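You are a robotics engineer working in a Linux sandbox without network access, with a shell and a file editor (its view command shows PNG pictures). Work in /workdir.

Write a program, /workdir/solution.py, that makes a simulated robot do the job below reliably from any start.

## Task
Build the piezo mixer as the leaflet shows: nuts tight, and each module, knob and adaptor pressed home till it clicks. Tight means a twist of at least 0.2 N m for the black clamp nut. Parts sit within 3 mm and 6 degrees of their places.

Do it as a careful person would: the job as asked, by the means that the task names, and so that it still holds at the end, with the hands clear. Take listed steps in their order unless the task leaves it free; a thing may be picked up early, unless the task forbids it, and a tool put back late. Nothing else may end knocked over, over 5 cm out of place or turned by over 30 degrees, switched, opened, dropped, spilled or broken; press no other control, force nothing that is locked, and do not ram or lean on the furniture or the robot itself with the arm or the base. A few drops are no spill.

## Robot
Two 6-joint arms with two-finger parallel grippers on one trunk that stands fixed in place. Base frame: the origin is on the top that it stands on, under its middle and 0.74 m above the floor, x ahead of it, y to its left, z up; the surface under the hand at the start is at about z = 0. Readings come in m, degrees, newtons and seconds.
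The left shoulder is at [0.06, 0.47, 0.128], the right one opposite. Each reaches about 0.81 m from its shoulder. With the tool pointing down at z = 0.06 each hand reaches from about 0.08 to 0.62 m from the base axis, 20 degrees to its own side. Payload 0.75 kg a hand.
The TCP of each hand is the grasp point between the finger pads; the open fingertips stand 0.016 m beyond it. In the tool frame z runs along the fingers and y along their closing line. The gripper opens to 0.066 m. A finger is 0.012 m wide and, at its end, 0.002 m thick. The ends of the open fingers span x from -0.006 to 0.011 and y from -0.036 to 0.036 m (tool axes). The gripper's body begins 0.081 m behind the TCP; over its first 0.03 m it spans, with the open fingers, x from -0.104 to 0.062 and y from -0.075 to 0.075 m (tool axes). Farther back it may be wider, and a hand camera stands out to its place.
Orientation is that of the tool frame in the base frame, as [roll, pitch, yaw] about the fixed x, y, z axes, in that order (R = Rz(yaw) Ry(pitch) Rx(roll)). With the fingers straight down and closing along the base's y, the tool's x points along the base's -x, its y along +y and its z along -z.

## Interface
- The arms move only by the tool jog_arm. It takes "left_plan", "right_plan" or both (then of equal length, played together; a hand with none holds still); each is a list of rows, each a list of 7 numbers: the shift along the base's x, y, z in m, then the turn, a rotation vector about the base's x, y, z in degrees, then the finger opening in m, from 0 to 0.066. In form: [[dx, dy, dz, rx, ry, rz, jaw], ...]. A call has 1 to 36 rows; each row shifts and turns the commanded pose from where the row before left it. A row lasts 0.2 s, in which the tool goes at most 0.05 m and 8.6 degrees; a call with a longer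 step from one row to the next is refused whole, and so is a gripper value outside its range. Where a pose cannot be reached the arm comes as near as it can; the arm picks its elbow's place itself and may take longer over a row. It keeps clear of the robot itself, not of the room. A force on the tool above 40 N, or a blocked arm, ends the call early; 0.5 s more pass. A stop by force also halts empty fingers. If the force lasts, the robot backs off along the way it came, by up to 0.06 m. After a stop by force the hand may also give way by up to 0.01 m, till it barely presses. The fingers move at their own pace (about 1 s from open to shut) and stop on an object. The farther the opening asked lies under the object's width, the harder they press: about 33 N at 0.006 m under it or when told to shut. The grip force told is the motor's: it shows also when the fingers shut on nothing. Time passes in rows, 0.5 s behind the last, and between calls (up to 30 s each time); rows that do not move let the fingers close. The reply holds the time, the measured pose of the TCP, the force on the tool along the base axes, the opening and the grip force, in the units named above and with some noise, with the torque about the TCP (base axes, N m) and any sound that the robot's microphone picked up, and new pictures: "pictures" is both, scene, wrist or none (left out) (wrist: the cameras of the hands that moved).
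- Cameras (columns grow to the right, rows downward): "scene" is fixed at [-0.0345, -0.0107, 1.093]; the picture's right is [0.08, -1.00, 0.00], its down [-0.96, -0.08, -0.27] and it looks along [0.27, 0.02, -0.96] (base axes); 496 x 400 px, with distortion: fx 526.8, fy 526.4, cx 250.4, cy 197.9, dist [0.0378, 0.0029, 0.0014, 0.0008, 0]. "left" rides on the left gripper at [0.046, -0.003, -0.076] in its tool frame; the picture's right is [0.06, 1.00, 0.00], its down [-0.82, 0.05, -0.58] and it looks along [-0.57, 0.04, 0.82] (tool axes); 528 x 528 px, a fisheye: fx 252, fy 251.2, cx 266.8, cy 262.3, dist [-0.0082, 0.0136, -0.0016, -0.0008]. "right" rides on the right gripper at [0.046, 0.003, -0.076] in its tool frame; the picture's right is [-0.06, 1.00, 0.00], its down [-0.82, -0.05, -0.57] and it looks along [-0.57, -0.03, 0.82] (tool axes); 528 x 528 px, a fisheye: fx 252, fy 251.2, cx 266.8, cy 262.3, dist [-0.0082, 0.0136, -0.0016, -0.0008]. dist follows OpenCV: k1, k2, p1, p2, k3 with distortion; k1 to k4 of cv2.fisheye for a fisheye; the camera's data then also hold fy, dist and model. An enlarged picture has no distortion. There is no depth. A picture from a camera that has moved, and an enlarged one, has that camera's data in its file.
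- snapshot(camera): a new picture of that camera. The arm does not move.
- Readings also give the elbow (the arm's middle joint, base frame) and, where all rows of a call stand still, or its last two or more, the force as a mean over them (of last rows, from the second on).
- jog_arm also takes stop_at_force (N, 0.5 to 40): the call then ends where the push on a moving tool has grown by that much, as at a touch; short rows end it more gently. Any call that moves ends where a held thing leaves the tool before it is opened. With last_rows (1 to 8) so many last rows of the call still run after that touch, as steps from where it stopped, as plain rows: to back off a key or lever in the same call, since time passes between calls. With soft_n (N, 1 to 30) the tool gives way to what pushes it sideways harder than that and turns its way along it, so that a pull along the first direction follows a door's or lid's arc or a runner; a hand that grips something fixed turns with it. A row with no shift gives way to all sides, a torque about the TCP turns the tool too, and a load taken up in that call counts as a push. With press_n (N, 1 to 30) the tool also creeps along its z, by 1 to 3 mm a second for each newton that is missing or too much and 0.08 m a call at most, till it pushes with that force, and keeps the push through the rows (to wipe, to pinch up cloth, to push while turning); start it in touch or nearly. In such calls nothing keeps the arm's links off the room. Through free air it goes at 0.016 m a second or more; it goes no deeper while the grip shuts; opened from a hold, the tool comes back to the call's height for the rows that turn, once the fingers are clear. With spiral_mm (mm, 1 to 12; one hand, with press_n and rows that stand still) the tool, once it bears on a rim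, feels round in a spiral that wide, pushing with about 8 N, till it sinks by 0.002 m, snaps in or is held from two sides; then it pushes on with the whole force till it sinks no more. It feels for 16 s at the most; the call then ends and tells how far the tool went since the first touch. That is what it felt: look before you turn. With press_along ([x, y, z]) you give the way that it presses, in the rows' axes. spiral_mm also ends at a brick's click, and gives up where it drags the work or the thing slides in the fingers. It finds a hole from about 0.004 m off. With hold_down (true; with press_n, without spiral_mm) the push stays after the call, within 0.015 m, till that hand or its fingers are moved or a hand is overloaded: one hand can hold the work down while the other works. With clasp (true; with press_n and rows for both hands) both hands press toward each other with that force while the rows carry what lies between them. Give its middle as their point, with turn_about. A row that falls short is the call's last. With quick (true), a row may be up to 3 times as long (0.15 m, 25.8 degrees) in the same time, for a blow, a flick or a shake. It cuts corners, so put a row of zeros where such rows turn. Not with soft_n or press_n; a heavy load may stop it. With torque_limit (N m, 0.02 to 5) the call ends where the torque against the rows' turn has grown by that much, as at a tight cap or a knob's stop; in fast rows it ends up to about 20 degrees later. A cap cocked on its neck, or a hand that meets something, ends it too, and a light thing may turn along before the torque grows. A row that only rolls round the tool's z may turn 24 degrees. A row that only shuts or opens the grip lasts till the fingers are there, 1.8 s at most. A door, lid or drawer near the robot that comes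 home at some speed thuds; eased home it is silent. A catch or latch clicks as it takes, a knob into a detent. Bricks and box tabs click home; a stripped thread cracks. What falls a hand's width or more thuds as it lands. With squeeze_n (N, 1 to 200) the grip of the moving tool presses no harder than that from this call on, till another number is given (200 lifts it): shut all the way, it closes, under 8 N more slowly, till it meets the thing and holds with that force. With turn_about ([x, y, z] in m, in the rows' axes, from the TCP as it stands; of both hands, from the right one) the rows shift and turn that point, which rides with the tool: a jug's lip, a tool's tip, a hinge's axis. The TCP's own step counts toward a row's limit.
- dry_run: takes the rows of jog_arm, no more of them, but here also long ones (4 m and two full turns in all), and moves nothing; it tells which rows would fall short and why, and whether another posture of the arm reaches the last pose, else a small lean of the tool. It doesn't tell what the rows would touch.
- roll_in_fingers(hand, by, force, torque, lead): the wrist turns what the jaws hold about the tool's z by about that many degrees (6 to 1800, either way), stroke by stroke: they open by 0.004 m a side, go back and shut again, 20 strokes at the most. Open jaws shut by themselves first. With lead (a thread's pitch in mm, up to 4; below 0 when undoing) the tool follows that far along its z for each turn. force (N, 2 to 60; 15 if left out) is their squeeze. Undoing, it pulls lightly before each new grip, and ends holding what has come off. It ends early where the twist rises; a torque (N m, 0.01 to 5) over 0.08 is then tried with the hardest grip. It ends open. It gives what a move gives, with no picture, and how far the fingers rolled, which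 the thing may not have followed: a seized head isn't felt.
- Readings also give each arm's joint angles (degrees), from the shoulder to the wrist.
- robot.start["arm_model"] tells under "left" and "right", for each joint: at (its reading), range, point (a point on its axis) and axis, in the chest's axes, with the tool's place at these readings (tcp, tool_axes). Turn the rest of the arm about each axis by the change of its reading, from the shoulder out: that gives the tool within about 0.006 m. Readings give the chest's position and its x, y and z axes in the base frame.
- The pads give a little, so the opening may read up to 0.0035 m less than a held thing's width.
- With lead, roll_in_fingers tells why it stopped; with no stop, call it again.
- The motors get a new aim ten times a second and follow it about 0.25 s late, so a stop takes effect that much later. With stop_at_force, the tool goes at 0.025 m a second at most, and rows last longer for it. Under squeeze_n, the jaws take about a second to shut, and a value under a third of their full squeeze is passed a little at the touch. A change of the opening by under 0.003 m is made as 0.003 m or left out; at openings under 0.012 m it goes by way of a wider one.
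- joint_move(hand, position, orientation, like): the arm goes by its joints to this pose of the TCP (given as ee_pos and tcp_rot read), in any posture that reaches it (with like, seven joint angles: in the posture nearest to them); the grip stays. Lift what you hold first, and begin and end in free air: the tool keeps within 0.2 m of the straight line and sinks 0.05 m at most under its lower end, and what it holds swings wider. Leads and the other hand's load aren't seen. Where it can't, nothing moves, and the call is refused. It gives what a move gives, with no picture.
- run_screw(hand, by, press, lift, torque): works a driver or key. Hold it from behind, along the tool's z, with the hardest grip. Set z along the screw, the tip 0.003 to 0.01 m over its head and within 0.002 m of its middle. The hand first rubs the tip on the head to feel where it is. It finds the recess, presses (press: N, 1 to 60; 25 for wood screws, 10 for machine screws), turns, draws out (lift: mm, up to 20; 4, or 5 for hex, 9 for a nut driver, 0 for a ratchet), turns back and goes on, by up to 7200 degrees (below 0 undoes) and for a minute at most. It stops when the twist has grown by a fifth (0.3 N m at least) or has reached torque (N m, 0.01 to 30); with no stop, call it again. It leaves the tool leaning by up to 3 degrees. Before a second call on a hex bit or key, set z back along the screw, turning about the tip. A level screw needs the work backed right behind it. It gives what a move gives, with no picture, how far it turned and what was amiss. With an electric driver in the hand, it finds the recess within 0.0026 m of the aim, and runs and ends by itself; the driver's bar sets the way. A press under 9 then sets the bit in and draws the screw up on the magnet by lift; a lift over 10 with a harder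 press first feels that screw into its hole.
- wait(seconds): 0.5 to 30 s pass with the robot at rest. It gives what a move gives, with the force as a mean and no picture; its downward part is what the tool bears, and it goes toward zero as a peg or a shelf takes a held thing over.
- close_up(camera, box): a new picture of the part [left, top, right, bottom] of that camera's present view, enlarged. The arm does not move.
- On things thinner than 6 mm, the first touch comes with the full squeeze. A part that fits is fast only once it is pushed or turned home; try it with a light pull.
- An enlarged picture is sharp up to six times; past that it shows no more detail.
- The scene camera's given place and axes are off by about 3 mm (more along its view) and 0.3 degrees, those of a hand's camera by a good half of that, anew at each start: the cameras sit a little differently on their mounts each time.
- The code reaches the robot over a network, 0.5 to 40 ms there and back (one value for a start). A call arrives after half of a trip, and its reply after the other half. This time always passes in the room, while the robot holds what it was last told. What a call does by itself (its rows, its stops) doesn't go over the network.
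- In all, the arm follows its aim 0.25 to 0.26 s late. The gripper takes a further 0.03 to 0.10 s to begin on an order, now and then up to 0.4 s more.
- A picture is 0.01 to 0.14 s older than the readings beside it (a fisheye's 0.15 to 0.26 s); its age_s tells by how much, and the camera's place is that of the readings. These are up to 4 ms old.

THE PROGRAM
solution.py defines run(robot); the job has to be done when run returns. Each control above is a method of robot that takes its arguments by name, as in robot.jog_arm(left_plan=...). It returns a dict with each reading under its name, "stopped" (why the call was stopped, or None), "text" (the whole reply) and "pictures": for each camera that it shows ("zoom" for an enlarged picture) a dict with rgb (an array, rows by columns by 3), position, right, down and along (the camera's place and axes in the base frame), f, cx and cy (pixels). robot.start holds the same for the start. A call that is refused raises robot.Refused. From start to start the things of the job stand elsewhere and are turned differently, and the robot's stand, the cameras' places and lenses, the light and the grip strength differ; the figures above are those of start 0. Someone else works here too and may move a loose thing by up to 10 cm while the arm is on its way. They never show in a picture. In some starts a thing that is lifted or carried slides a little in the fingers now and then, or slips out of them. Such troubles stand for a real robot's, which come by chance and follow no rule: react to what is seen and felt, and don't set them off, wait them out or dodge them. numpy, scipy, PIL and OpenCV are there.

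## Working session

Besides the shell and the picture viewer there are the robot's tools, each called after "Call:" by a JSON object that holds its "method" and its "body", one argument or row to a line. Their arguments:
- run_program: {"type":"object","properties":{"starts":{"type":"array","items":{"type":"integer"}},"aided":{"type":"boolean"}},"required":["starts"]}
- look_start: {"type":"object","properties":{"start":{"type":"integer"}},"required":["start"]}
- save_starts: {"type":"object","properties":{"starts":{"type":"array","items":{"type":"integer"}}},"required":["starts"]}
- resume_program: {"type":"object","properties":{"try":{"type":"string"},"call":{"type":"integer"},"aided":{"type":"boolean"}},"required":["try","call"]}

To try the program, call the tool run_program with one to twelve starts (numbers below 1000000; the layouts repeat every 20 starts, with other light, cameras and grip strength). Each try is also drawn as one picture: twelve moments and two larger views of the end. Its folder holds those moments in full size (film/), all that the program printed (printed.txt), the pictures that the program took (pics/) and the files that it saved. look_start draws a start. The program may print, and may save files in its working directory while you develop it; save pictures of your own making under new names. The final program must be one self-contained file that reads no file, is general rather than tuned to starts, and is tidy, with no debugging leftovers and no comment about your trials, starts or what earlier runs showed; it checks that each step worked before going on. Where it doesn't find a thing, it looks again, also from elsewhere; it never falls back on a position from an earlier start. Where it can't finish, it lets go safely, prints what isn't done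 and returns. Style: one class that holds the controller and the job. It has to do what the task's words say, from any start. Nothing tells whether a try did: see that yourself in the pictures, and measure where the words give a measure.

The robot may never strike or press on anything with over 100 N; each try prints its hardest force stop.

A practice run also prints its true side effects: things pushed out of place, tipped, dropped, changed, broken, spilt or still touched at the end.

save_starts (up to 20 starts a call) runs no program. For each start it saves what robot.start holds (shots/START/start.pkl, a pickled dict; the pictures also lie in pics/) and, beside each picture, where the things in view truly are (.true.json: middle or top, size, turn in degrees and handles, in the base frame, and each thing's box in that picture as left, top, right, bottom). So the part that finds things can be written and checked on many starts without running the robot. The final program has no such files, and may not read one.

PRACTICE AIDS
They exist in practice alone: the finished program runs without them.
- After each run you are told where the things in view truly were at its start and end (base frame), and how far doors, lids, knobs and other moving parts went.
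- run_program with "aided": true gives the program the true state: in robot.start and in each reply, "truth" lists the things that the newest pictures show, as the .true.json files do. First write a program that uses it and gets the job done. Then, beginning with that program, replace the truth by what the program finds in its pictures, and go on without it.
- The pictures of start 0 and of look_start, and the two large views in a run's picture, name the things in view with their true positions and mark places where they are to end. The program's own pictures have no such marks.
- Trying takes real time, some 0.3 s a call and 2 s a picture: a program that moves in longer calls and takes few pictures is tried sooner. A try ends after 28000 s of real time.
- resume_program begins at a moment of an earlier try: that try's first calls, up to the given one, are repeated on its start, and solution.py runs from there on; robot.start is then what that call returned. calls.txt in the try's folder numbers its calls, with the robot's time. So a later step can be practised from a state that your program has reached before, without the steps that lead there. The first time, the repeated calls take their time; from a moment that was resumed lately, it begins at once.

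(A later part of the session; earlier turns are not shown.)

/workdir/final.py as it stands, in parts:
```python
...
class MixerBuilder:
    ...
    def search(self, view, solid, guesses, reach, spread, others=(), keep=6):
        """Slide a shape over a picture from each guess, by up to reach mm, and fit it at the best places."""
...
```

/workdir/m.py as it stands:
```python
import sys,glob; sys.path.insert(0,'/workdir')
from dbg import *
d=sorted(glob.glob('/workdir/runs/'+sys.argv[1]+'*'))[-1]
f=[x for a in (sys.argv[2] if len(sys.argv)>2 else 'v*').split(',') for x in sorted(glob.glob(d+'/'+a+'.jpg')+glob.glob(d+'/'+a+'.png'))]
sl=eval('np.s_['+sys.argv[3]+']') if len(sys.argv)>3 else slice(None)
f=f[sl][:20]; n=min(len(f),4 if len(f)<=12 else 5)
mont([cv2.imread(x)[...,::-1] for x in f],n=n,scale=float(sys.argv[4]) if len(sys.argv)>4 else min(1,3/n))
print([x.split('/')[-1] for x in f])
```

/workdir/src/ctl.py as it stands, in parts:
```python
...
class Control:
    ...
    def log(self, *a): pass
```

```bash
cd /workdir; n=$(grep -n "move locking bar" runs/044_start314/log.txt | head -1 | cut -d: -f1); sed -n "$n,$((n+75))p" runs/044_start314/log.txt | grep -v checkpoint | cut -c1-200
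```

```text
[330] move locking bar left w14 tilt 1->0 cost 20 only
[334] near locking bar 0.82/147 [447.   13.3  24.3] tilt 2 yaw 0 d [ 0.68 -2.56 -2.65  2.02  0.17  0.02]
[339] at [  1.66  -1.67 -11.6    0.74   0.72   0.05] F [ 8.2 -8.9  0.3] gap 28.1
[342] shut [ 3.68 -2.91 -2.49  1.03  1.14 -0.15] F [ 7.3 -8.2  6.2] gap 13.3
[345] held locking bar 0.86/115 [444.4  23.2  65.2] tilt 3 yaw -0 d [-0.42  3.48 -0.49 -1.34 -0.   -0.34] 0.76/73 0.86/115
[345] move locking bar left w14 tilt 2->1 cost 20 only
[348] held locking bar 0.85/107 [380.2  12.1 113.4] tilt 0 yaw 0 d [ 0.19 -0.51  0.66 -0.05 -0.01  0.04] 0.85/107 0.86/112
[349] console 0.63 [-0.04  0.12 -0.1   0.18  0.04  0.08]
[353] held locking bar 0.85/96 [380.5  13.8  99.9] tilt 0 yaw -0 d [ 0.55 -0.28  0.08 -0.1  -0.02  0.08] 0.85/96 0.86/98
[354] console 0.63 [ 0.21  0.02 -0.38  0.07  0.04 -0.06]
[358] over [ 0.29 -0.01 -0.55  0.08  0.29 -0.01] F [ 1.4 -1.4  1.3] gap 13.3
[359] in [-0.16  0.25 -3.06 -0.02  0.18  0.06] F [1.5 0.2 9.8] gap 13.3
[360] jog_arm {'press_n': 9, 'press_along': [0, 0, -1], 'spiral_mm': 3} the left tool went since the first touch: [-0.0033, 0.0029, -0.0077] | stopped in row 8 (left hand): it sank and bears again, or
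[360] spiral [ -3.12   3.35 -19.38   0.61   0.74  -0.76] F [ 1.4 -1.3  2.4] gap 13.3
[361] deep [-1.7   3.29 -3.25  0.89  1.16 -0.7 ] F [-0.5 -0.7 13.7] gap 13.3
[363] lay [-3.03  1.52 14.53 -1.37 -0.99  0.65] F [-2.4  3.3  5.8] gap 13.3
[367] lay [-7.04  2.05 10.85 -1.04 -0.54  2.81] F [ 2.1 -4.6 13.8] gap 13.3
[371] lay [-6.85  2.27 10.16 -0.55 -0.18  3.35] F [ 0.4 -1.4 12.9] gap 13.3
[371] home [-6.85  2.27 10.16 -0.55 -0.18  3.35] F [ 0.4 -1.4 12.9] gap 13.3 False
[374] console 0.66 [-0.57  0.18  0.36 -0.02 -0.16  0.09]
[376] seated locking bar 0.37/8 [376.1  14.1  86.2] tilt 0 yaw 0 d [ 2.85 -2.41 15.9   0.53  0.14 -3.24] [-3.27  0.   25.74  0.    0.12  0.02] [0. 0. 0. 0.]
Trying again: the locking bar is not quite home.
[377] move locking bar left w14 tilt 1->0 cost 15 only
[382] near locking bar 0.60/78 [375.2  15.2  67. ] tilt 7 yaw 3 d [ 2.08 -1.05 -3.26  5.96 -4.51 -0.29]
[383] console 0.65 [ 0.2   0.22 -0.28 -0.1   0.11  0.07]
[388] at [ 0.07  0.03  0.03  0.03  0.09 -0.04] F [ 0.9 -2.   2.8] gap 28.3
[390] shut [-0.26 -0.32  0.46  0.02  0.18  0.07] F [ 0.8 -3.  -0.7] gap 13.3
[392] lay [-4.99  0.76  5.56  5.44 -4.68  2.98] F [0.6 0.1 7.2] gap 13.3
[397] lay [-4.51 -0.56  0.3   4.82 -5.27  2.68] F [ 0.4 -2.9 16.1] gap 13.3
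[397] home [-4.51 -0.56  0.3   4.82 -5.27  2.68] F [ 0.4 -2.9 16.1] gap 13.3 True
[400] console 0.75 [ 0.12 -0.05  0.82 -0.12  0.04 -0.05]
[403] seated locking bar 0.26/6 [379.6  14.1  87.4] tilt 1 yaw -0 d [ 6.95  2.24 26.29 -5.81  5.56 -2.91] [-0.2  -0.3  26.4  -0.87  0.24 -0.22] [0. 0. 0. 0.]
[403] move clamp nut right w25.6 tilt 2->0 cost 12 right
[408] near clamp nut 0.72/55 [ 416.  -302.9    9.1] tilt 0 yaw -115 d [-0.43 -1.82 -0.52 -2.35  0.09 -0.  ]
[411] at [-0.36 -0.71 -0.85  0.05  0.13  0.3 ] F [1.8 1.5 2.9] gap 39.1
[413] shut [-0.1  -0.61 -0.66 -0.04  0.24  0.21] F [-0.4  0.2  4. ] gap 24.1
[415] held clamp nut 0.72/44 [ 416.3 -302.4   60.5] tilt 0 yaw -115 d [-0.78  0.39  0.54  0.32 -0.04 -0.  ] 0.72/44 0.75/47
[415] move clamp nut right w25.6 tilt 0->1 cost 13 right
[417] held clamp nut 0.65/34 [379.9 -90.7 110.5] tilt 0 yaw -30 d [ 0.54  0.11 -0.14  0.08 -0.06 -0.  ] 0.65/34 0.68/36
[418] console 0.60 [ 0.51  0.36 -0.83  0.12 -0.13  0.29]
[420] held clamp nut 0.67/37 [380.3 -91.5  87.8] tilt 0 yaw -30 d [ 0.2   0.34  0.13  0.09 -0.09 -0.  ] 0.67/37 0.71/40
[421] console 0.62 [-0.13  0.18  0.01  0.02 -0.12  0.05]
[425] over [-0.23  0.27 -0.34 -0.04 -0.01  0.26] F [1.4 1.7 2.5] gap 24.1
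[426] in [ 0.43  0.17  0.37 -0.33  0.11  0.28] F [1.  1.3 3. ] gap 24.1
[434] nut clamp nut 0.84/77 [380.  -91.7  66.7] tilt 0 yaw -30 d [ 0.59 -0.05 -0.37  0.55 -0.22 -0.01]
[437] shut [1.18 0.56 1.19 0.1  0.08 0.  ] F [-0.7 -0.1  0.5] gap 24.9
[438] stroke False 160 0.02 F [1.8 1.4 1.3] gap 24.9
[442] nut clamp nut 0.84/82 [379.6 -91.7  66. ] tilt 0 yaw -30 d [-0.38 -0.27 -0.68 -0.26 -0.02  0.  ]
[445] shut [ 0.53  0.32 -0.69  0.18 -0.13 -0.  ] F [-3.7 -4.1 -0.2] gap 24.5
[446] stroke False 160 0.04 F [-2.  -1.8  0.2] gap 24.5
[450] nut clamp nut 0.81/77 [379.6 -92.   65. ] tilt 0 yaw -30 d [ 0.14 -0.18 -0.99 -0.07  0.13  0.  ]
[455] shut [0.24 0.59 1.23 0.1  0.07 0.  ] F [-0.5 -1.1  0.9] gap 24.5
[456] stroke False 160 0.05 F [-0.6 -1.3  0.3] gap 24.3
[460] nut clamp nut 0.79/70 [379.4 -91.9  63.8] tilt 0 yaw -30 d [-0.23 -0.07 -1.22  0.06  0.03 -0.  ]
[463] shut [ 0.21  0.45 -0.1   0.08 -0.12 -0.  ] F [0.9 0.4 2.9] gap 24.9
[464] stroke False 160 0.02 F [-0.3 -1.1  1.3] gap 24.9
[468] nut clamp nut 0.86/79 [379.4 -91.8  63.1] tilt 0 yaw -30 d [-0.01  0.08 -0.67 -0.02 -0.11 -0.  ]
[473] shut [-0.65  0.22  1.34  0.2   0.06  0.  ] F [-0.7 -1.2 -0.6] gap 24.3
[474] stroke False 160 0.01 F [2.3 2.1 0.1] gap 24.1
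[478] nut clamp nut 0.89/88 [380.1 -91.5  62.1] tilt 1 yaw -30 d [ 0.43  0.59 -1.01  0.29  0.13 -0.  ]
[483] shut [-0.59 -0.08 -2.79 -0.13 -0.31  0.  ] F [-2.4 -3.3  0.4] gap 24.5
[484] jog_arm {'torque_limit': 0.15} stopped in row 14 (right hand): the torque grew by the amount asked; the commanded pose is now the measured one
[484] stroke True -23 -0.2 F [1.3 2.7 2.9] gap 24.3
[488] nut clamp nut 0.78/59 [379.4 -91.9  62.1] tilt 0 yaw -30 d [-0.39 -0.63  0.03 -0.17  0.12  0.  ]
[493] shut [ 0.94  0.67 -1.36 -0.21 -0.12  0.  ] F [-0.4 -0.1  0.9] gap 24.9
[494] twist 0.15 F [-0.2  0.8  0.1] gap 24.9
[495] twist 0.18 F [-0.5  0.7  0.4] gap 24.3
[496] twist 0.32 F [-3.1 -2.8  0.8] gap 24.1
[497] twist 0.41 F [-2.1 -3.2 -0.2] gap 24.3
[497] home [ -0.58  -0.15   1.51   0.42   0.35 -30.29] F [-2.1 -3.2 -0.2] gap 24.3 True
[500] console 0.71 [-0.3   0.44  0.28  0.11  0.13 -0.37]
```

```bash
cd /workdir && python m.py 044_start314 'film/*' 4: 0.55
```

```text
['04_556s.png', '05_964s.png', '06_1188s.png', '07_1629s.png', '08_2011s.png', '09_2753s.png', '10_3213s.png', '11_3605s.png']
```

View /workdir/tmp/m.png

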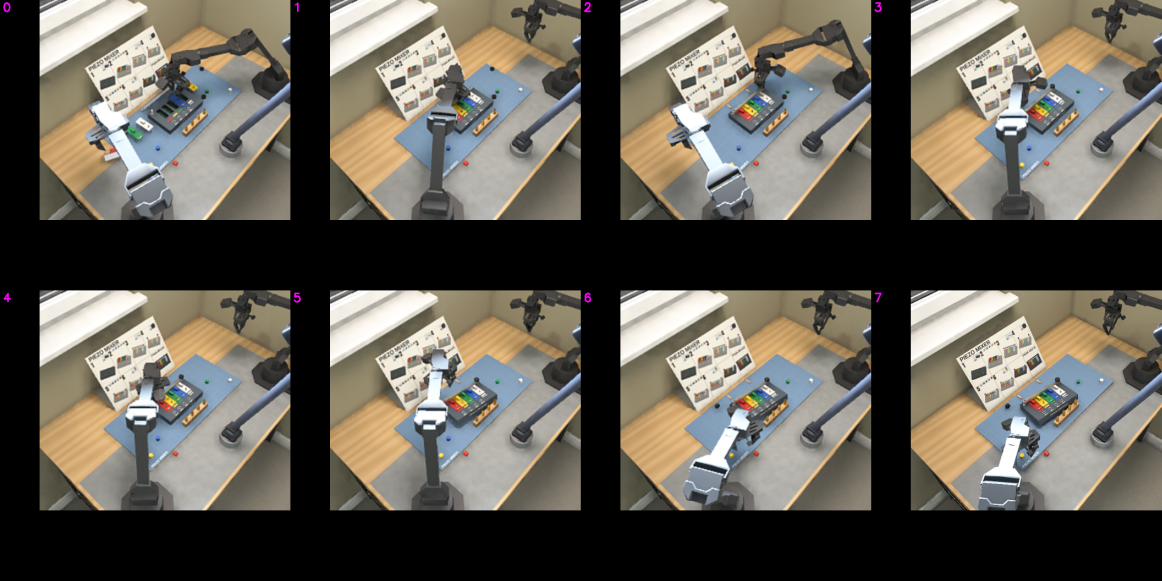

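```bash
cd /workdir && ls runs/044_start314/v03[3-9]* runs/044_start314/v040* | xargs -n1 basename | tr '\n' ' '; ls runs/044_start314/pics | awk -F_ '$1>=350 && $1<=404' | grep png | tr '\n' ' '; python m.py 044_start314 'pics/35[1-4]_zoom,pics/37[4-6]_zoom,pics/38[0-2]_zoom,pics/40[1-3]_zoom' : 0.55
```

```text
v0330_seated.jpg v0334_near.jpg v0345_held.jpg v0348_held.jpg v0349_console.jpg v0353_held.jpg v0354_console.jpg v0374_console.jpg v0376_seated.jpg v0382_near.jpg v0383_console.jpg v0400_console.jpg v0403_seated.jpg v0408_near.jpg 353_zoom.png 356_zoom.png 357_zoom.png 360_zoom.png 361_zoom.png 377_zoom.png 378_zoom.png 381_zoom.png 382_zoom.png 393_zoom.png 394_zoom.png 396_zoom.png 397_zoom.png 398_zoom.png 401_zoom.png 402_zoom.png 403_zoom.png ['353_zoom.png', '381_zoom.png', '382_zoom.png', '401_zoom.png', '402_zoom.png', '403_zoom.png']
```

View /workdir/tmp/m.png

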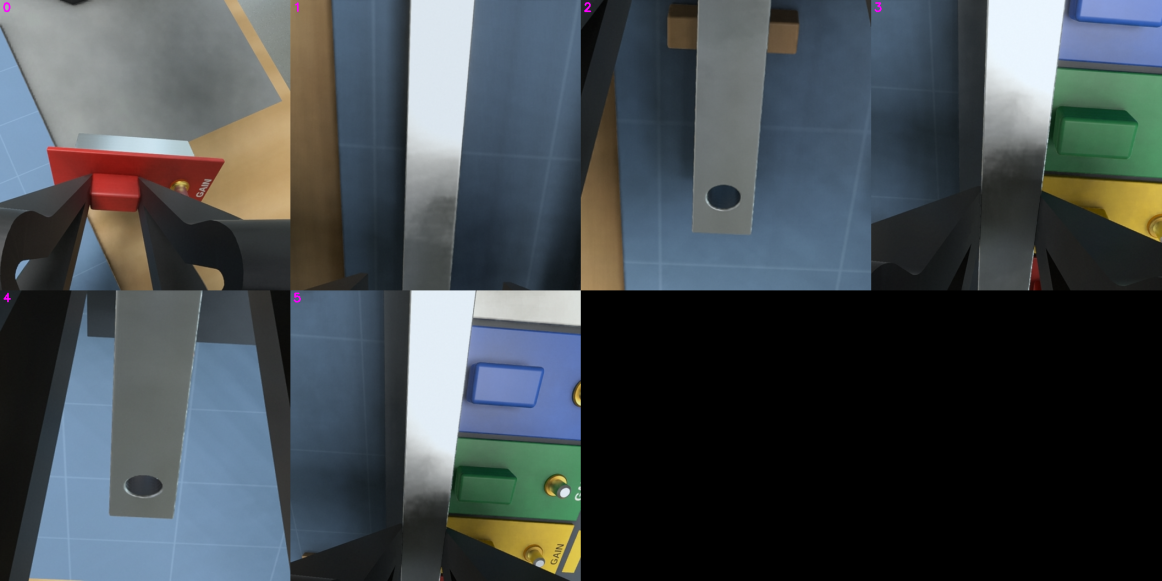

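```bash
cd /workdir && python m.py 044_start314 'v0334*,v0345*,v0348*,v0353*,v0354*,v0374*,v0376*,v0382*,v0383*,v0400*,v0403*' : 0.62
```

```text
['v0334_near.jpg', 'v0345_held.jpg', 'v0348_held.jpg', 'v0353_held.jpg', 'v0354_console.jpg', 'v0374_console.jpg', 'v0376_seated.jpg', 'v0382_near.jpg', 'v0383_console.jpg', 'v0400_console.jpg', 'v0403_seated.jpg']
```

View /workdir/tmp/m.png

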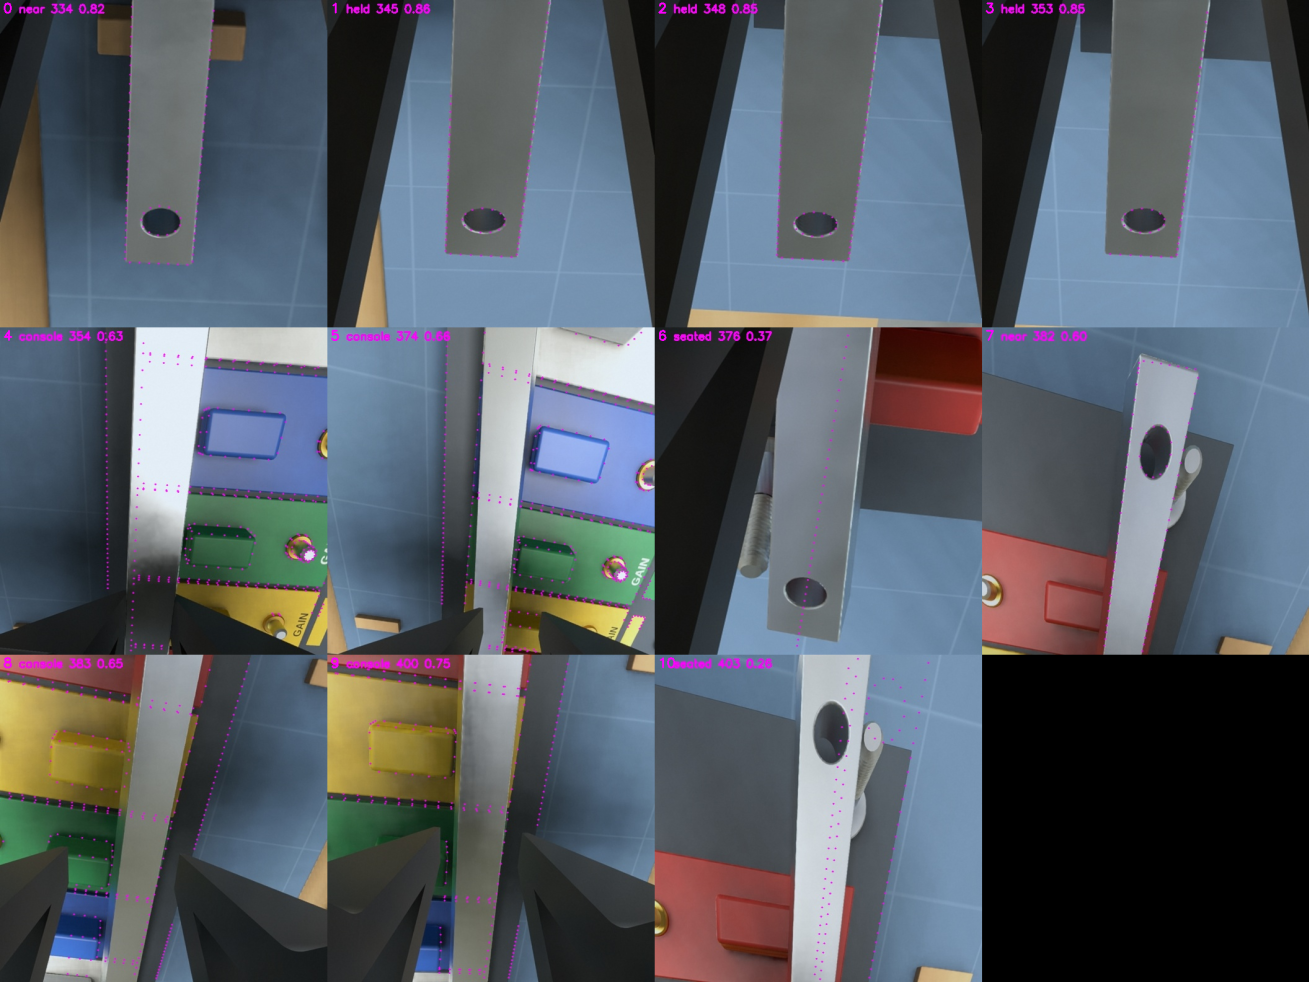

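```bash
cd /workdir && cat > tmp/barlog.py <<'E'
import sys,glob,re
for run in sys.argv[1:]:
  for d in sorted(glob.glob(f'/workdir/runs/{run}_*')):
    try: L=open(d+'/log.txt').read().split('\n')
    except: continue
    i=[k for k,l in enumerate(L) if 'move locking bar' in l]
    if not i: continue
    j=next((k for k,l in enumerate(L) if 'move clamp nut' in l),len(L))
    out=[]
    for l in L[i[0]:j]:
        l=re.sub(r'\s+',' ',l)
        m=re.match(r'\[\d+\] (\w+) (.*)',l)
        if not m:
            if l.startswith('Try'): out.append('TRY')
            continue
        t,r=m.groups()
        nums=lambda s:' '.join(f'{float(x):.1f}' for x in s.split())
        if t=='move': out.append(r.split()[2][0].upper())
        if t in('in','spiral','home'): out.append(t+'['+nums(re.search(r'\[(.*?)\]',r).group(1))+']') if t!='in' else out.append('in '+re.search(r'\[(.*?)\]',r).group(1).split()[2])
        if t=='seated': out.append('seat '+r.split()[2]+' ['+nums(re.findall(r'\[(.*?)\]',r)[2])+']')
    print(d.split('/')[-1][-3:],' '.join(out))
E
python tmp/barlog.py 039 044 | cut -c1-230
```

```text
220 L L in -0.67 home[0.2 -0.7 -0.0 -0.2 0.1 -0.1] seat 0.92/255 [0.5 -0.4 -0.5 -0.7 -0.1 -0.4]
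221 L L in 0.5 home[-0.1 -0.4 0.6 -0.3 -0.4 0.1] seat 0.87/221 [-0.6 0.3 -1.9 -1.1 0.2 -0.0]
223 R R in -2.56 home[-0.4 -3.0 -2.5 -0.1 -0.3 0.1] seat 0.86/143 [-0.0 -0.1 -2.1 -1.3 0.0 0.0]
224 R R in -0.61 home[0.1 -0.3 -0.9 0.6 0.0 0.1] seat 0.89/258 [0.6 -0.1 -0.8 1.1 0.6 0.3]
228 R R in -1.27 home[0.5 -0.3 -0.4 0.3 0.1 0.1] seat 0.84/210 [0.4 -0.5 0.3 0.8 0.0 0.1]
229 R R in -0.53 home[0.3 -0.2 -0.6 0.4 -0.2 0.1] seat 0.92/270 [0.5 0.1 -0.7 0.5 0.1 0.2]
230 R R in -1.19 home[0.3 -1.3 -0.7 0.7 -0.4 0.3] seat 0.85/216 [0.2 -1.0 -0.6 1.2 0.1 0.5]
232 R R in 0.13 home[0.6 0.1 -0.6 0.4 0.2 0.1] seat 0.88/242 [0.7 -0.2 -0.4 0.9 -0.0 0.0]
234 R R in 0.23 home[0.5 0.7 -0.4 0.1 0.0 -0.4] seat 0.77/155 [0.2 -0.1 -1.0 0.5 0.0 -0.1]
236 R R in -1.28 home[0.6 2.5 -0.6 0.6 -0.2 0.1] seat 0.88/243 [0.5 0.5 -1.4 0.7 0.0 0.0]
237 R R R R in -2.6 home[-0.4 1.4 -1.9 -0.2 -0.1 0.2] seat 0.91/175 [-0.7 -0.0 -0.3 -0.6 -0.0 -0.0]
238 R R in -3.02 spiral[0.3 -0.8 0.2 0.0 -0.1 0.3] home[0.9 -0.3 -0.2 0.1 -0.1 -0.3] seat 0.90/265 [0.9 -0.0 0.5 1.0 0.2 0.1]
312 R R in 0.27 home[0.0 -0.1 0.2 0.6 -0.2 0.1] seat 0.90/252 [0.3 -0.1 -0.3 0.8 0.2 -0.1]
313 R R in -1.04 home[0.8 0.3 0.3 0.0 0.1 -0.3] seat 0.87/233 [0.7 -1.0 -0.8 0.4 0.2 -0.0]
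314 L L in -3.06 spiral[-3.1 3.4 -19.4 0.6 0.7 -0.8] home[-6.8 2.3 10.2 -0.6 -0.2 3.4] seat 0.37/8 [-3.3 0.0 25.7 0.0 0.1 0.0] TRY L home[-4.5 -0.6 0.3 4.8 -5.3 2.7] seat 0.26/6 [-0.2 -0.3 26.4 -0.9 0.2 -0.2]
315 L L in -1.53 home[1.0 0.2 -0.3 0.4 -0.0 0.0] seat 0.89/240 [1.0 -0.1 -0.0 -0.7 0.1 -0.1]
316 R R in 1.06 home[0.3 0.8 0.3 0.1 0.0 -0.5] seat 0.87/225 [0.5 0.3 -0.5 0.3 -0.1 0.3]
317 R R in -2.83 home[-0.0 0.6 -0.9 0.4 -0.1 0.1] seat 0.87/231 [0.2 -0.7 -0.3 0.2 0.5 0.2]
318 R R R in -0.61 home[-0.4 0.4 0.8 0.4 -0.3 -0.1] seat 0.91/270 [-0.4 0.3 -1.1 0.8 -0.2 -0.0]
319 L L in -0.08 home[0.9 0.5 -0.4 -0.3 -0.4 0.0] seat 0.87/214 [0.6 0.0 -0.3 -0.4 0.1 -0.2]
332 R R R R in -2.97 spiral[-1.9 -0.9 1.4 -0.2 -2.3 0.0] home[-0.1 2.7 -1.5 0.0 -0.0 -0.2] seat 0.85/213 [0.1 -1.2 -0.2 0.8 0.2 -0.2]
334 L L in 1.32 home[-1.1 0.2 -0.3 -0.6 -0.2 -0.1] seat 0.92/267 [-0.5 -0.7 -1.3 -0.5 -0.1 -0.1]
338 R R in 0.03 home[0.6 -0.2 -0.7 0.1 0.2 0.0] seat 0.87/231 [0.9 -0.2 -0.7 0.3 -0.0 -0.1]
339 L L in -0.38 home[-0.3 0.2 0.3 -0.0 -0.2 0.1] seat 0.88/225 [-0.4 0.2 -0.2 -0.2 0.2 -0.0]
```

```bash
cd /workdir && n=$(grep -n "limit at" runs/044_start313/log.txt | head -1 | cut -d: -f1); sed -n "$((n-14)),$((n+14))p" runs/044_start313/log.txt | grep -v checkpoint | cut -c1-170; echo ......; n=$(grep -n "right hand): the force" runs/044_start313/log.txt | head -1 | cut -d: -f1); sed -n "$((n-17)),$((n+50))p" runs/044_start313/log.txt | grep -v checkpoint | cut -c1-170
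```

```text
[897] near blue knob 0.84/72 [295.2 130.3   8.5] tilt 1 yaw -170 d [-0.27  0.38 -0.14 -0.08 -0.12 -0.  ]
[899] at [ 0.69 -0.39 -0.36  0.17  0.18  0.05] F [ 1.3 -1.3  1.8] gap 28.8
[901] shut [ 0.39 -0.33  0.11  0.07  0.07  0.05] F [-0.8  0.9 -0.3] gap 17.8
[903] held blue knob 0.92/86 [294.8 130.2  60.2] tilt 1 yaw -170 d [ 0.7  -0.13  0.71 -0.01  0.08 -0.  ] 0.92/86 0.92/87
[903] move blue knob left w19 tilt 9->11 cost 16 blue
[906] held blue knob 0.85/66 [320.3 -74.5 100.7] tilt 1 yaw 60 d [-0.69 -0.06  0.45  0.18  0.04  0.  ] 0.85/66 0.84/65
[907] console 0.65 [ 1.74  0.27 -0.36 -0.09  0.38  0.09]
[910] held blue knob 0.90/82 [322.7 -74.1  72.9] tilt 1 yaw 60 d [ 0.44 -0.38 -0.08  0.02  0.06  0.  ] 0.90/82 0.90/82
[911] console 0.69 [ 0.42  0.16 -0.25 -0.03  0.2  -0.06]
[918] over [ 0.11 -0.44  0.21 -0.31 -0.27 -0.05] F [-1.6  2.1  1. ] gap 17.8
[919] in [ 2.37 -0.11 -4.34 -0.32  0.23 -0.04] F [ 2.6 -4.9 13. ] gap 17.8
[920] jog_arm {'press_n': 9, 'press_along': [0, 0, -1], 'spiral_mm': 3} the left tool went since the first touch: [0.0014, -0.0016, -0.004] | stopped in row 8 (left hand)
[920] spiral [ 4.33  0.33 -4.37 -0.32  0.93 -0.13] F [-2.9  4.9 -0.1] gap 17.8
[927] jog_arm {} stops so far: 1, the hardest at 44 N | stopped in row 5 (left hand): the force on the tool passed its limit at 44 N (the readings are from after the stop
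Trying again: the left hand stopped: stopped in row 5 (left hand): the force on the tool passed its limit at 44 N (the readings are from after the stop); the commanded po
[935] eased [ -3.28   6.72 -29.3 ] F [-3.2  5.6  4.1] gap 17.5
[935] home [ 1.68 -1.19 -4.97 -0.5   0.09 59.97] F [-3.2  5.6  4.1] gap 17.5 False
[938] console 0.68 [-0.35 -0.47  0.2   0.01  0.03 -0.01]
[939] seated blue knob 0.90/84 [322.3 -73.9  51.9] tilt 0 yaw -0 d [ -0.48   2.02   7.     0.84   0.2  -59.98] [ 0.02 -0.07  1.82  0.13  0.37  0.  ] [0.   0.   0.   0.66]
Trying again: the knob is not quite home.
[940] move blue knob right w19 tilt 0->0 cost 13 blue
[947] near blue knob 0.83/87 [321.4 -71.9  51.1] tilt 1 yaw 71 d [ 1.58  1.46 -0.81 -0.67 -0.55 -0.  ]
[948] console 0.71 [-1.54  0.14 -0.38 -0.07 -0.19  0.12]
[951] at [ 0.54 -1.02  0.09  0.01 -0.12  0.16] F [1.1 0.3 2.4] gap 32.9
[953] shut [ 0.14 -2.07  0.62  0.11 -0.12  0.27] F [-1.2 -1.9 -0.1] gap 18.0
[955] held blue knob 0.79/56 [322.2 -72.4 102. ] tilt 1 yaw 71 d [-0.15  2.16 -0.27 -0.12 -0.07  0.  ] 0.79/56 0.81/60
......
[1065] console 0.76 [-0.26 -0.01 -0.17 -0.04  0.07 -0.02]
[1066] seated adaptor 0.78/51 [271.2 -73.4  47.5] tilt 1 yaw -0 d [-0.09  0.81 10.56  0.01  0.02 15.15] [-0.22 -0.14  1.27 -0.21 -0.06  0.  ] [0. 0. 0. 0.]
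[1066] move adaptor right w13.8 tilt 0->0 cost 12 IN 3
[1069] near adaptor 0.83/62 [ 199.5 -102.8   37.5] tilt 1 yaw 102 d [-1.02  0.6   1.2  -0.53 -0.5  -0.  ]
[1073] at [1.15 0.51 0.36 0.03 0.38 0.1 ] F [-0.1 -0.1  2.2] gap 27.6
[1075] shut [ 0.84 -0.89  0.8   0.13  0.26  0.11] F [ 0.8 -1.5  0.2] gap 12.5
[1077] held adaptor 0.63/23 [ 199.1 -101.7   83.7] tilt 1 yaw 102 d [ 1.93  0.82 -3.77  0.5   1.51 -0.01] 0.61/20 0.63/23
[1077] move adaptor right w13.8 tilt 1->1 cost 12 IN 3
[1079] held adaptor 0.72/38 [271.5 -37.4  93.3] tilt 1 yaw -165 d [-0.4  -0.09 -2.24  1.16 -0.36 -0.  ] 0.65/26 0.72/38
[1080] console 0.69 [ 0.01 -0.02  0.59  0.03  0.03 -0.06]
[1082] held adaptor 0.72/35 [270.9 -37.1  82. ] tilt 1 yaw -165 d [-0.31 -0.5   0.2  -0.03  0.1  -0.  ] 0.72/35 0.72/37
[1083] console 0.69 [ 0.21  0.31 -0.16 -0.16 -0.01 -0.07]
[1086] over [ 0.22 -0.04  0.56 -0.13  0.02  0.09] F [-0.7  0.8  1.2] gap 12.5
[1087] in [-0.3  -0.08  0.36 -0.1  -0.17  0.14] F [0.1 0.9 1.5] gap 12.5
[1088] deep [-0.48 -0.6  -2.16 -0.18 -0.01 -0.29] F [-0.3  0.5  4.1] gap 12.5
[1096] jog_arm {} stops so far: 2, the hardest at 44 N | stopped in row 4 (right hand): the force on the tool passed its limit at 44 N (the readings are from after the st
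Trying again: the right hand stopped: stopped in row 4 (right hand): the force on the tool passed its limit at 44 N (the readings are from after the stop); the commanded 
[1097] move adaptor right w13.8 tilt 2->2 cost 12 IN 3
[1099] held adaptor 0.30/3 [274.1 -42.3 105.6] tilt 1 yaw -135 d [2.19 5.19 8.92 0.08 0.   0.  ] 0.24/1 0.30/3
Trying again: the adaptor is not to be seen in the fingers.
[1099] move adaptor right w13.8 tilt 2->3 cost 12 IN 3
[1101] held adaptor 0.35/3 [270.2 -35.9 104.9] tilt 1 yaw 135 d [ 1.92 -0.25 10.9  -0.6   0.39 -0.01] 0.25/2 0.35/3
Trying again: the adaptor is not to be seen in the fingers.
[1101] move adaptor right w13.8 tilt 2->2 cost 12 IN 3
[1103] held adaptor 0.37/4 [267.3 -32.9  98.9] tilt 0 yaw -90 d [-3.15 -5.47  3.53 -0.43  0.17 -0.  ] 0.28/2 0.37/4
Trying again: the adaptor is not to be seen in the fingers.
[1103] move adaptor right w13.8 tilt 2->2 cost 12 IN 3
[1105] held adaptor 0.34/3 [273.  -34.7 102.5] tilt 0 yaw 120 d [ 2.31 -2.89  4.65  0.01 -0.03  0.  ] 0.21/1 0.34/3
Trying again: the adaptor is not to be seen in the fingers.
[1105] move adaptor right w13.8 tilt 3->3 cost 12 IN 3
[1107] held adaptor 0.34/3 [274.6 -37.1 101.5] tilt 1 yaw 180 d [-3.33  0.71  4.55  0.19  0.69 -0.01] 0.23/1 0.34/3
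Trying again: the adaptor is not to be seen in the fingers.
[1107] move adaptor right w13.8 tilt 3->2 cost 13 IN 3
[1109] held adaptor 0.39/5 [264.8 -38.1 102. ] tilt 1 yaw 59 d [-2.53  4.9   5.3   0.68  0.43 -0.01] 0.28/2 0.39/5
[1109] move adaptor right w13.8 tilt 2->1 cost 13 IN 3
[1111] held adaptor 0.43/9 [263.2 -35.6  91.3] tilt 1 yaw 135 d [ 6.77  3.94 -4.93 -0.3   0.17  0.  ] 0.38/5 0.43/9
[1111] move adaptor right w13.8 tilt 1->2 cost 13 IN 3
[1113] held adaptor 0.43/9 [270.1 -36.7  92.4] tilt 0 yaw -105 d [-0.31 -1.79 -4.01 -0.64 -0.02 -0.01] 0.40/7 0.43/9
[1113] move adaptor right w13.8 tilt 1->1 cost 12 IN 3
[1115] held adaptor 0.44/8 [271.5 -34.1  99.3] tilt 8 yaw 135 d [ 3.35 -1.82  1.15 -5.67 -5.87 -0.11] 0.39/6 0.44/8
[1115] move adaptor right w13.8 tilt 1->7 cost 13 IN 3
[1117] held adaptor 0.39/5 [273.8 -33.5  95.4] tilt 0 yaw -150 d [-1.74 -0.59 -0.2  -0.19 -0.02  0.  ] 0.37/5 0.39/5
[1118] console 0.60 [-0.11 -1.32 -0.47  0.04  0.39  0.65]
[1121] held adaptor 0.39/5 [272.2 -37.7  82.3] tilt 0 yaw -150 d [-0.82  0.24  0.28 -0.08 -0.03  0.  ] 0.39/5 0.36/6
[1122] console 0.61 [-0.1  -0.34 -0.18  0.13  0.01  0.05]
[1126] over [-0.23  0.07  0.51  0.03  0.09  0.01] F [0.8 0.2 1.4] gap 12.5
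[1127] in [-0.19 -0.    0.81  0.3  -0.05  0.13] F [0.8 1.6 1.8] gap 12.5
[1128] deep [-0.21  0.44 -0.7   0.18  0.03  0.25] F [-0.6 -0.2  2.1] gap 12.5
Trying again: the adaptor slipped out of the right hand.
[1139] middle  0.96/486 [199.9 -36.3  36.1] tilt 0 yaw 0 d 
[1142] socket adaptor 0.16/0 [271.3 -40.3  42.8] tilt 0 yaw 1 d [ 0.35 -0.63 -3.77  0.36  0.42 -0.  ]
[1144] socket adaptor 0.23/1 [270.6 -39.7  58.2] tilt 0 yaw 1 d [-0.37 -0.14 11.6   0.22  0.07  0.  ]
[1146] socket adaptor 0.21/1 [269.4  -2.7  51.1] tilt 3 yaw 1 d [-1.11  0.92  4.57 -0.44  3.31  0.02]
[1148] socket adaptor 0.15/0 [270.4  -3.6  50.2] tilt 0 yaw 1 d [-0.17  0.06  3.7   0.43  0.34  0.  ]
[1150] socket adaptor 0.13/0 [199.9 -58.   60.3] tilt 0 yaw 0 d [-0.01  0.31 24.17 -0.1  -0.29  0.  ]
```

```bash
cd /workdir && python m.py 044_start313 'v1069*,v1077*,v1079*,v1082*,v1083*,v1099*,v1101*,v1103*,v1117*,v1122*,v1142*,v1144*' : 0.62; sed -n '/^\[1088\]/,/^\[1097\]/p' runs/044_start313/log.txt | cut -c1-200; sed -n 1086,1098p runs/044_start313/calls.txt
```

```text
['v1069_near.jpg', 'v1077_held.jpg', 'v1079_held.jpg', 'v1082_held.jpg', 'v1083_console.jpg', 'v1099_held.jpg', 'v1101_held.jpg', 'v1103_held.jpg', 'v1117_held.jpg', 'v1122_console.jpg', 'v1142_socket.jpg', 'v1144_socket.jpg']
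[1088] deep [-0.48 -0.6  -2.16 -0.18 -0.01 -0.29] F [-0.3  0.5  4.1] gap 12.5
[1096] jog_arm {} stops so far: 2, the hardest at 44 N | stopped in row 4 (right hand): the force on the tool passed its limit at 44 N (the readings are from after the stop); the commanded pose is now
Trying again: the right hand stopped: stopped in row 4 (right hand): the force on the tool passed its limit at 44 N (the readings are from after the stop); the commanded pose is now the measured one.
== checkpoint 1097 t=2568 cpu=221
[1097] move adaptor right w13.8 tilt 2->2 cost 12 IN 3
1086 2552.0 s jog_arm
1087 2553.9 s jog_arm
1088 2555.6 s jog_arm
1089 2556.7 s jog_arm
1090 2557.8 s jog_arm
1091 2558.9 s jog_arm
1092 2560.0 s jog_arm
1093 2561.1 s jog_arm
1094 2562.2 s jog_arm
1095 2563.7 s jog_arm
1096 2565.0 s jog_arm
1097 2567.5 s jog_arm
1098 2570.3 s jog_arm
```

View /workdir/tmp/m.png

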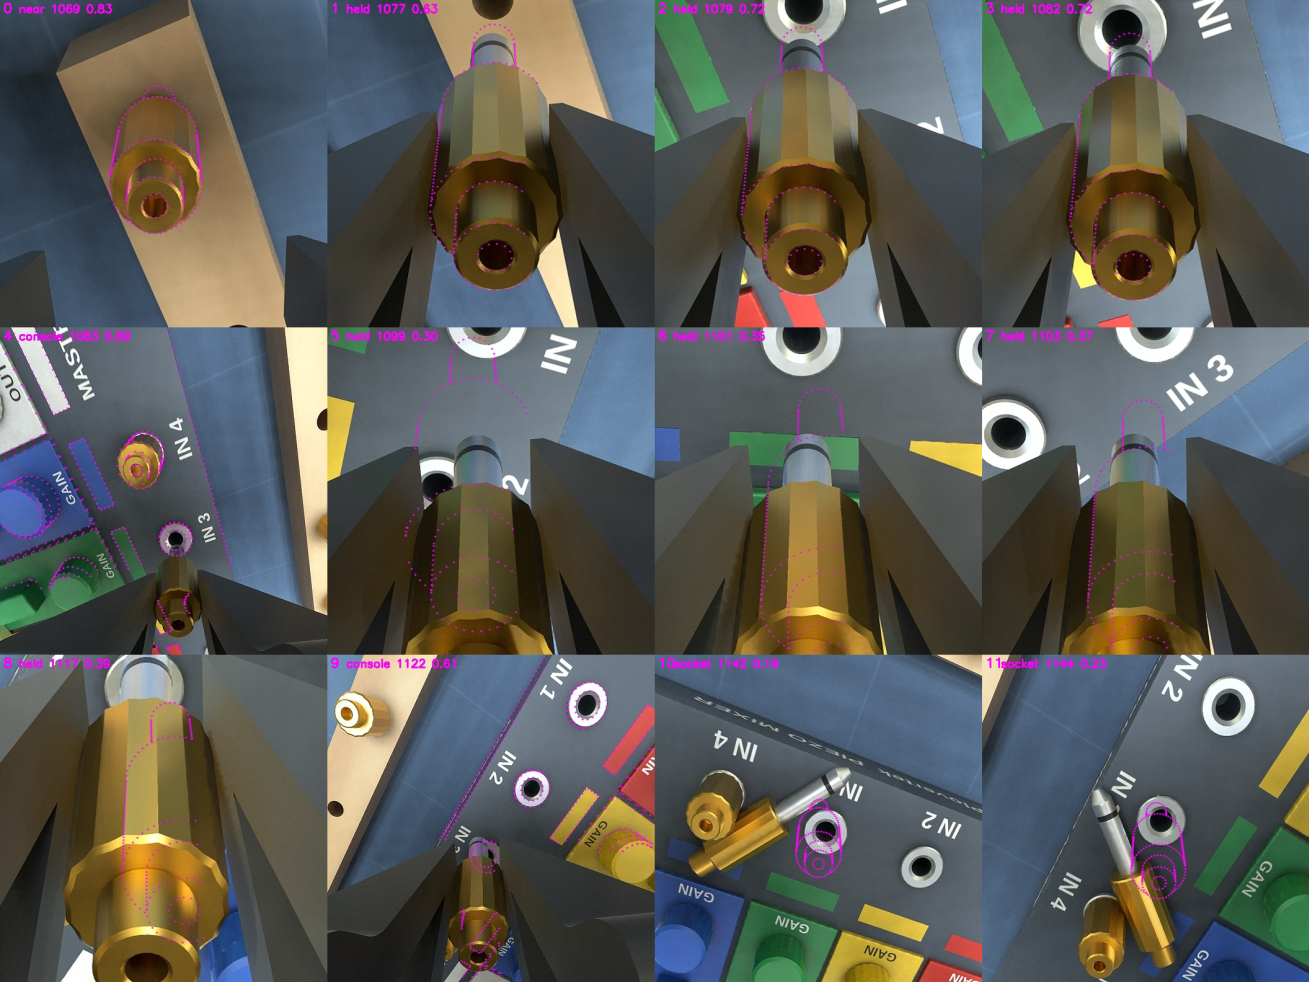

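```bash
cd /workdir && cat > tmp/slide.py <<'E'
import sys,glob,re
for run in sys.argv[1:]:
  for d in sorted(glob.glob(f'/workdir/runs/{run}_*')):
    try: L=open(d+'/log.txt').read().split('\n')
    except: continue
    out={'module':[],'knob':[],'adaptor':[]}; eff=None; sp=''
    for l in L:
        l=re.sub(r'\s+',' ',l)
        if '] spiral' in l: sp='s'
        if '] eased' in l: eff=-float(re.search(r'eased \[(.*?)\]',l).group(1).split()[2])
        m=re.match(r'\[\d+\] seated (.*?) \d\.\d\d/',l)
        if m:
            k=m.group(1).split()[-1]
            if k in out: out[k].append(f"{float(re.findall(r'\[(.*?)\]',l)[2].split()[2]):.0f}{sp}")
            sp=''
    print(d.split('/')[-1][-3:],' | '.join(k[0]+' '+' '.join(v) for k,v in out.items()))
E
python tmp/slide.py 039 044; grep -n "def push" -A16 src/ctl.py
```

```text
220 m 0 2 1 0 -2 | k 0 0 1 0 1 | a 7 3 4 6
221 m 0 1 0 0 -2s | k 1 1 -2 1 1 | a 4 5 6 3
223 m 0 1s 2 3s 1 | k 2s 0 0s -1 0 | a 4 4 4 6
224 m 0 -0 -0 0 -0 | k 0 -0 0 -0 0s | a 3 3 2 4
228 m 3 1 -0 1 0 | k 0 1 3 1 1 | a 5 4 7 3
229 m 1 0 0 -0 0 | k 0s 0 0 0s 7s 0 | a 5 5 4 5
230 m -0 2s 0 0 0 | k 1 -0 1 1s 0s | a 2 6 3 2
232 m 1 1 1 -2 0 | k 1s 1 0 1s 1s | a 4 3 3 5
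234 m -0 -0 -0 0 0 | k 1 0s 0 1 1 | a 2 3 4 1
236 m 0 -2s 0 1 -1 | k 1s 1 1 3s 1s | a 4 12 6 4
237 m 0 1 -1 1 -0 | k 0 1 6s 1 1 | a 6 12 8 5
238 m 0 2 1 1 1 | k 2s 1 1 1 1 | a 7 6 5 6
312 m 1 0 0 -0 0 | k 1 0 0 1 -0 | a 3 5 7 10s
313 m 0 1 0 0 -21s 1 | k 0s 2s 0 7s 1s 0s | a 11 5 5
314 m 0 1 2 0 1 | k  | a 
315 m -0 -0 0 0 1 | k 0s 1 0 1 1s | a 1 3 2 1
316 m 0 1 0 0 -0 | k 0 -0 0 -0 1 | a 3 3 5 3
317 m 1 0 -0 2 1 | k 1 0 1 1 2s | a 4 3 3 6
318 m 1 -0 1s 0 0 | k 0 -0 -0 2s 1 | a 4 6 6 6
319 m 0 0 1 1 0 | k 1 0 0 0 2 | a 8 5 6 3
332 m 1 0 -1s 1 1 | k 1s 1 0 1s 2s | a 14 12 7 6
334 m 0 0 1 1 0 | k 0s 1s 1s 0 1s | a 5 6 2 5
338 m 1 1 0 2 -0s | k 1 1 1 2s 2s | a 13 6 6 17 4
339 m -0 0 0 0 0 | k 1s -0s 1s 0 0s | a 4 3 6 5
159:    def push(self, arm, most):
160-        """Push straight down, harder and harder, until it clicks or the force is at its most; then ease off."""
161-        effort = -4 * Z
162-        while effort[2] > -most - 15 and arm.force[2] < most and not self.clicked:
163-            effort += np.r_[0.4 * arm.force[:2], -min(4, most + 1 - arm.force[2])]
164-            self.bear(arm, effort)
165-            self.log('push', None, effort, arm)
166-        if self.clicked:
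167-            effort[2] = max(effort[2], -25)
168-            self.bear(arm, effort)
169-            self.log('push', None, effort, arm)
170-        self.bear(arm, effort + np.r_[0.4 * arm.force[:2], max(arm.force[2] - 3, 0)])
171-        self.log('eased', None, effort, arm)
172-
173-    def route(self, arm, goal):
174-        """A joint path to a pose that keeps clear of everything, rising and drawing in as far as it has to."""
175-        if slack(arm, goal) < -2:
```

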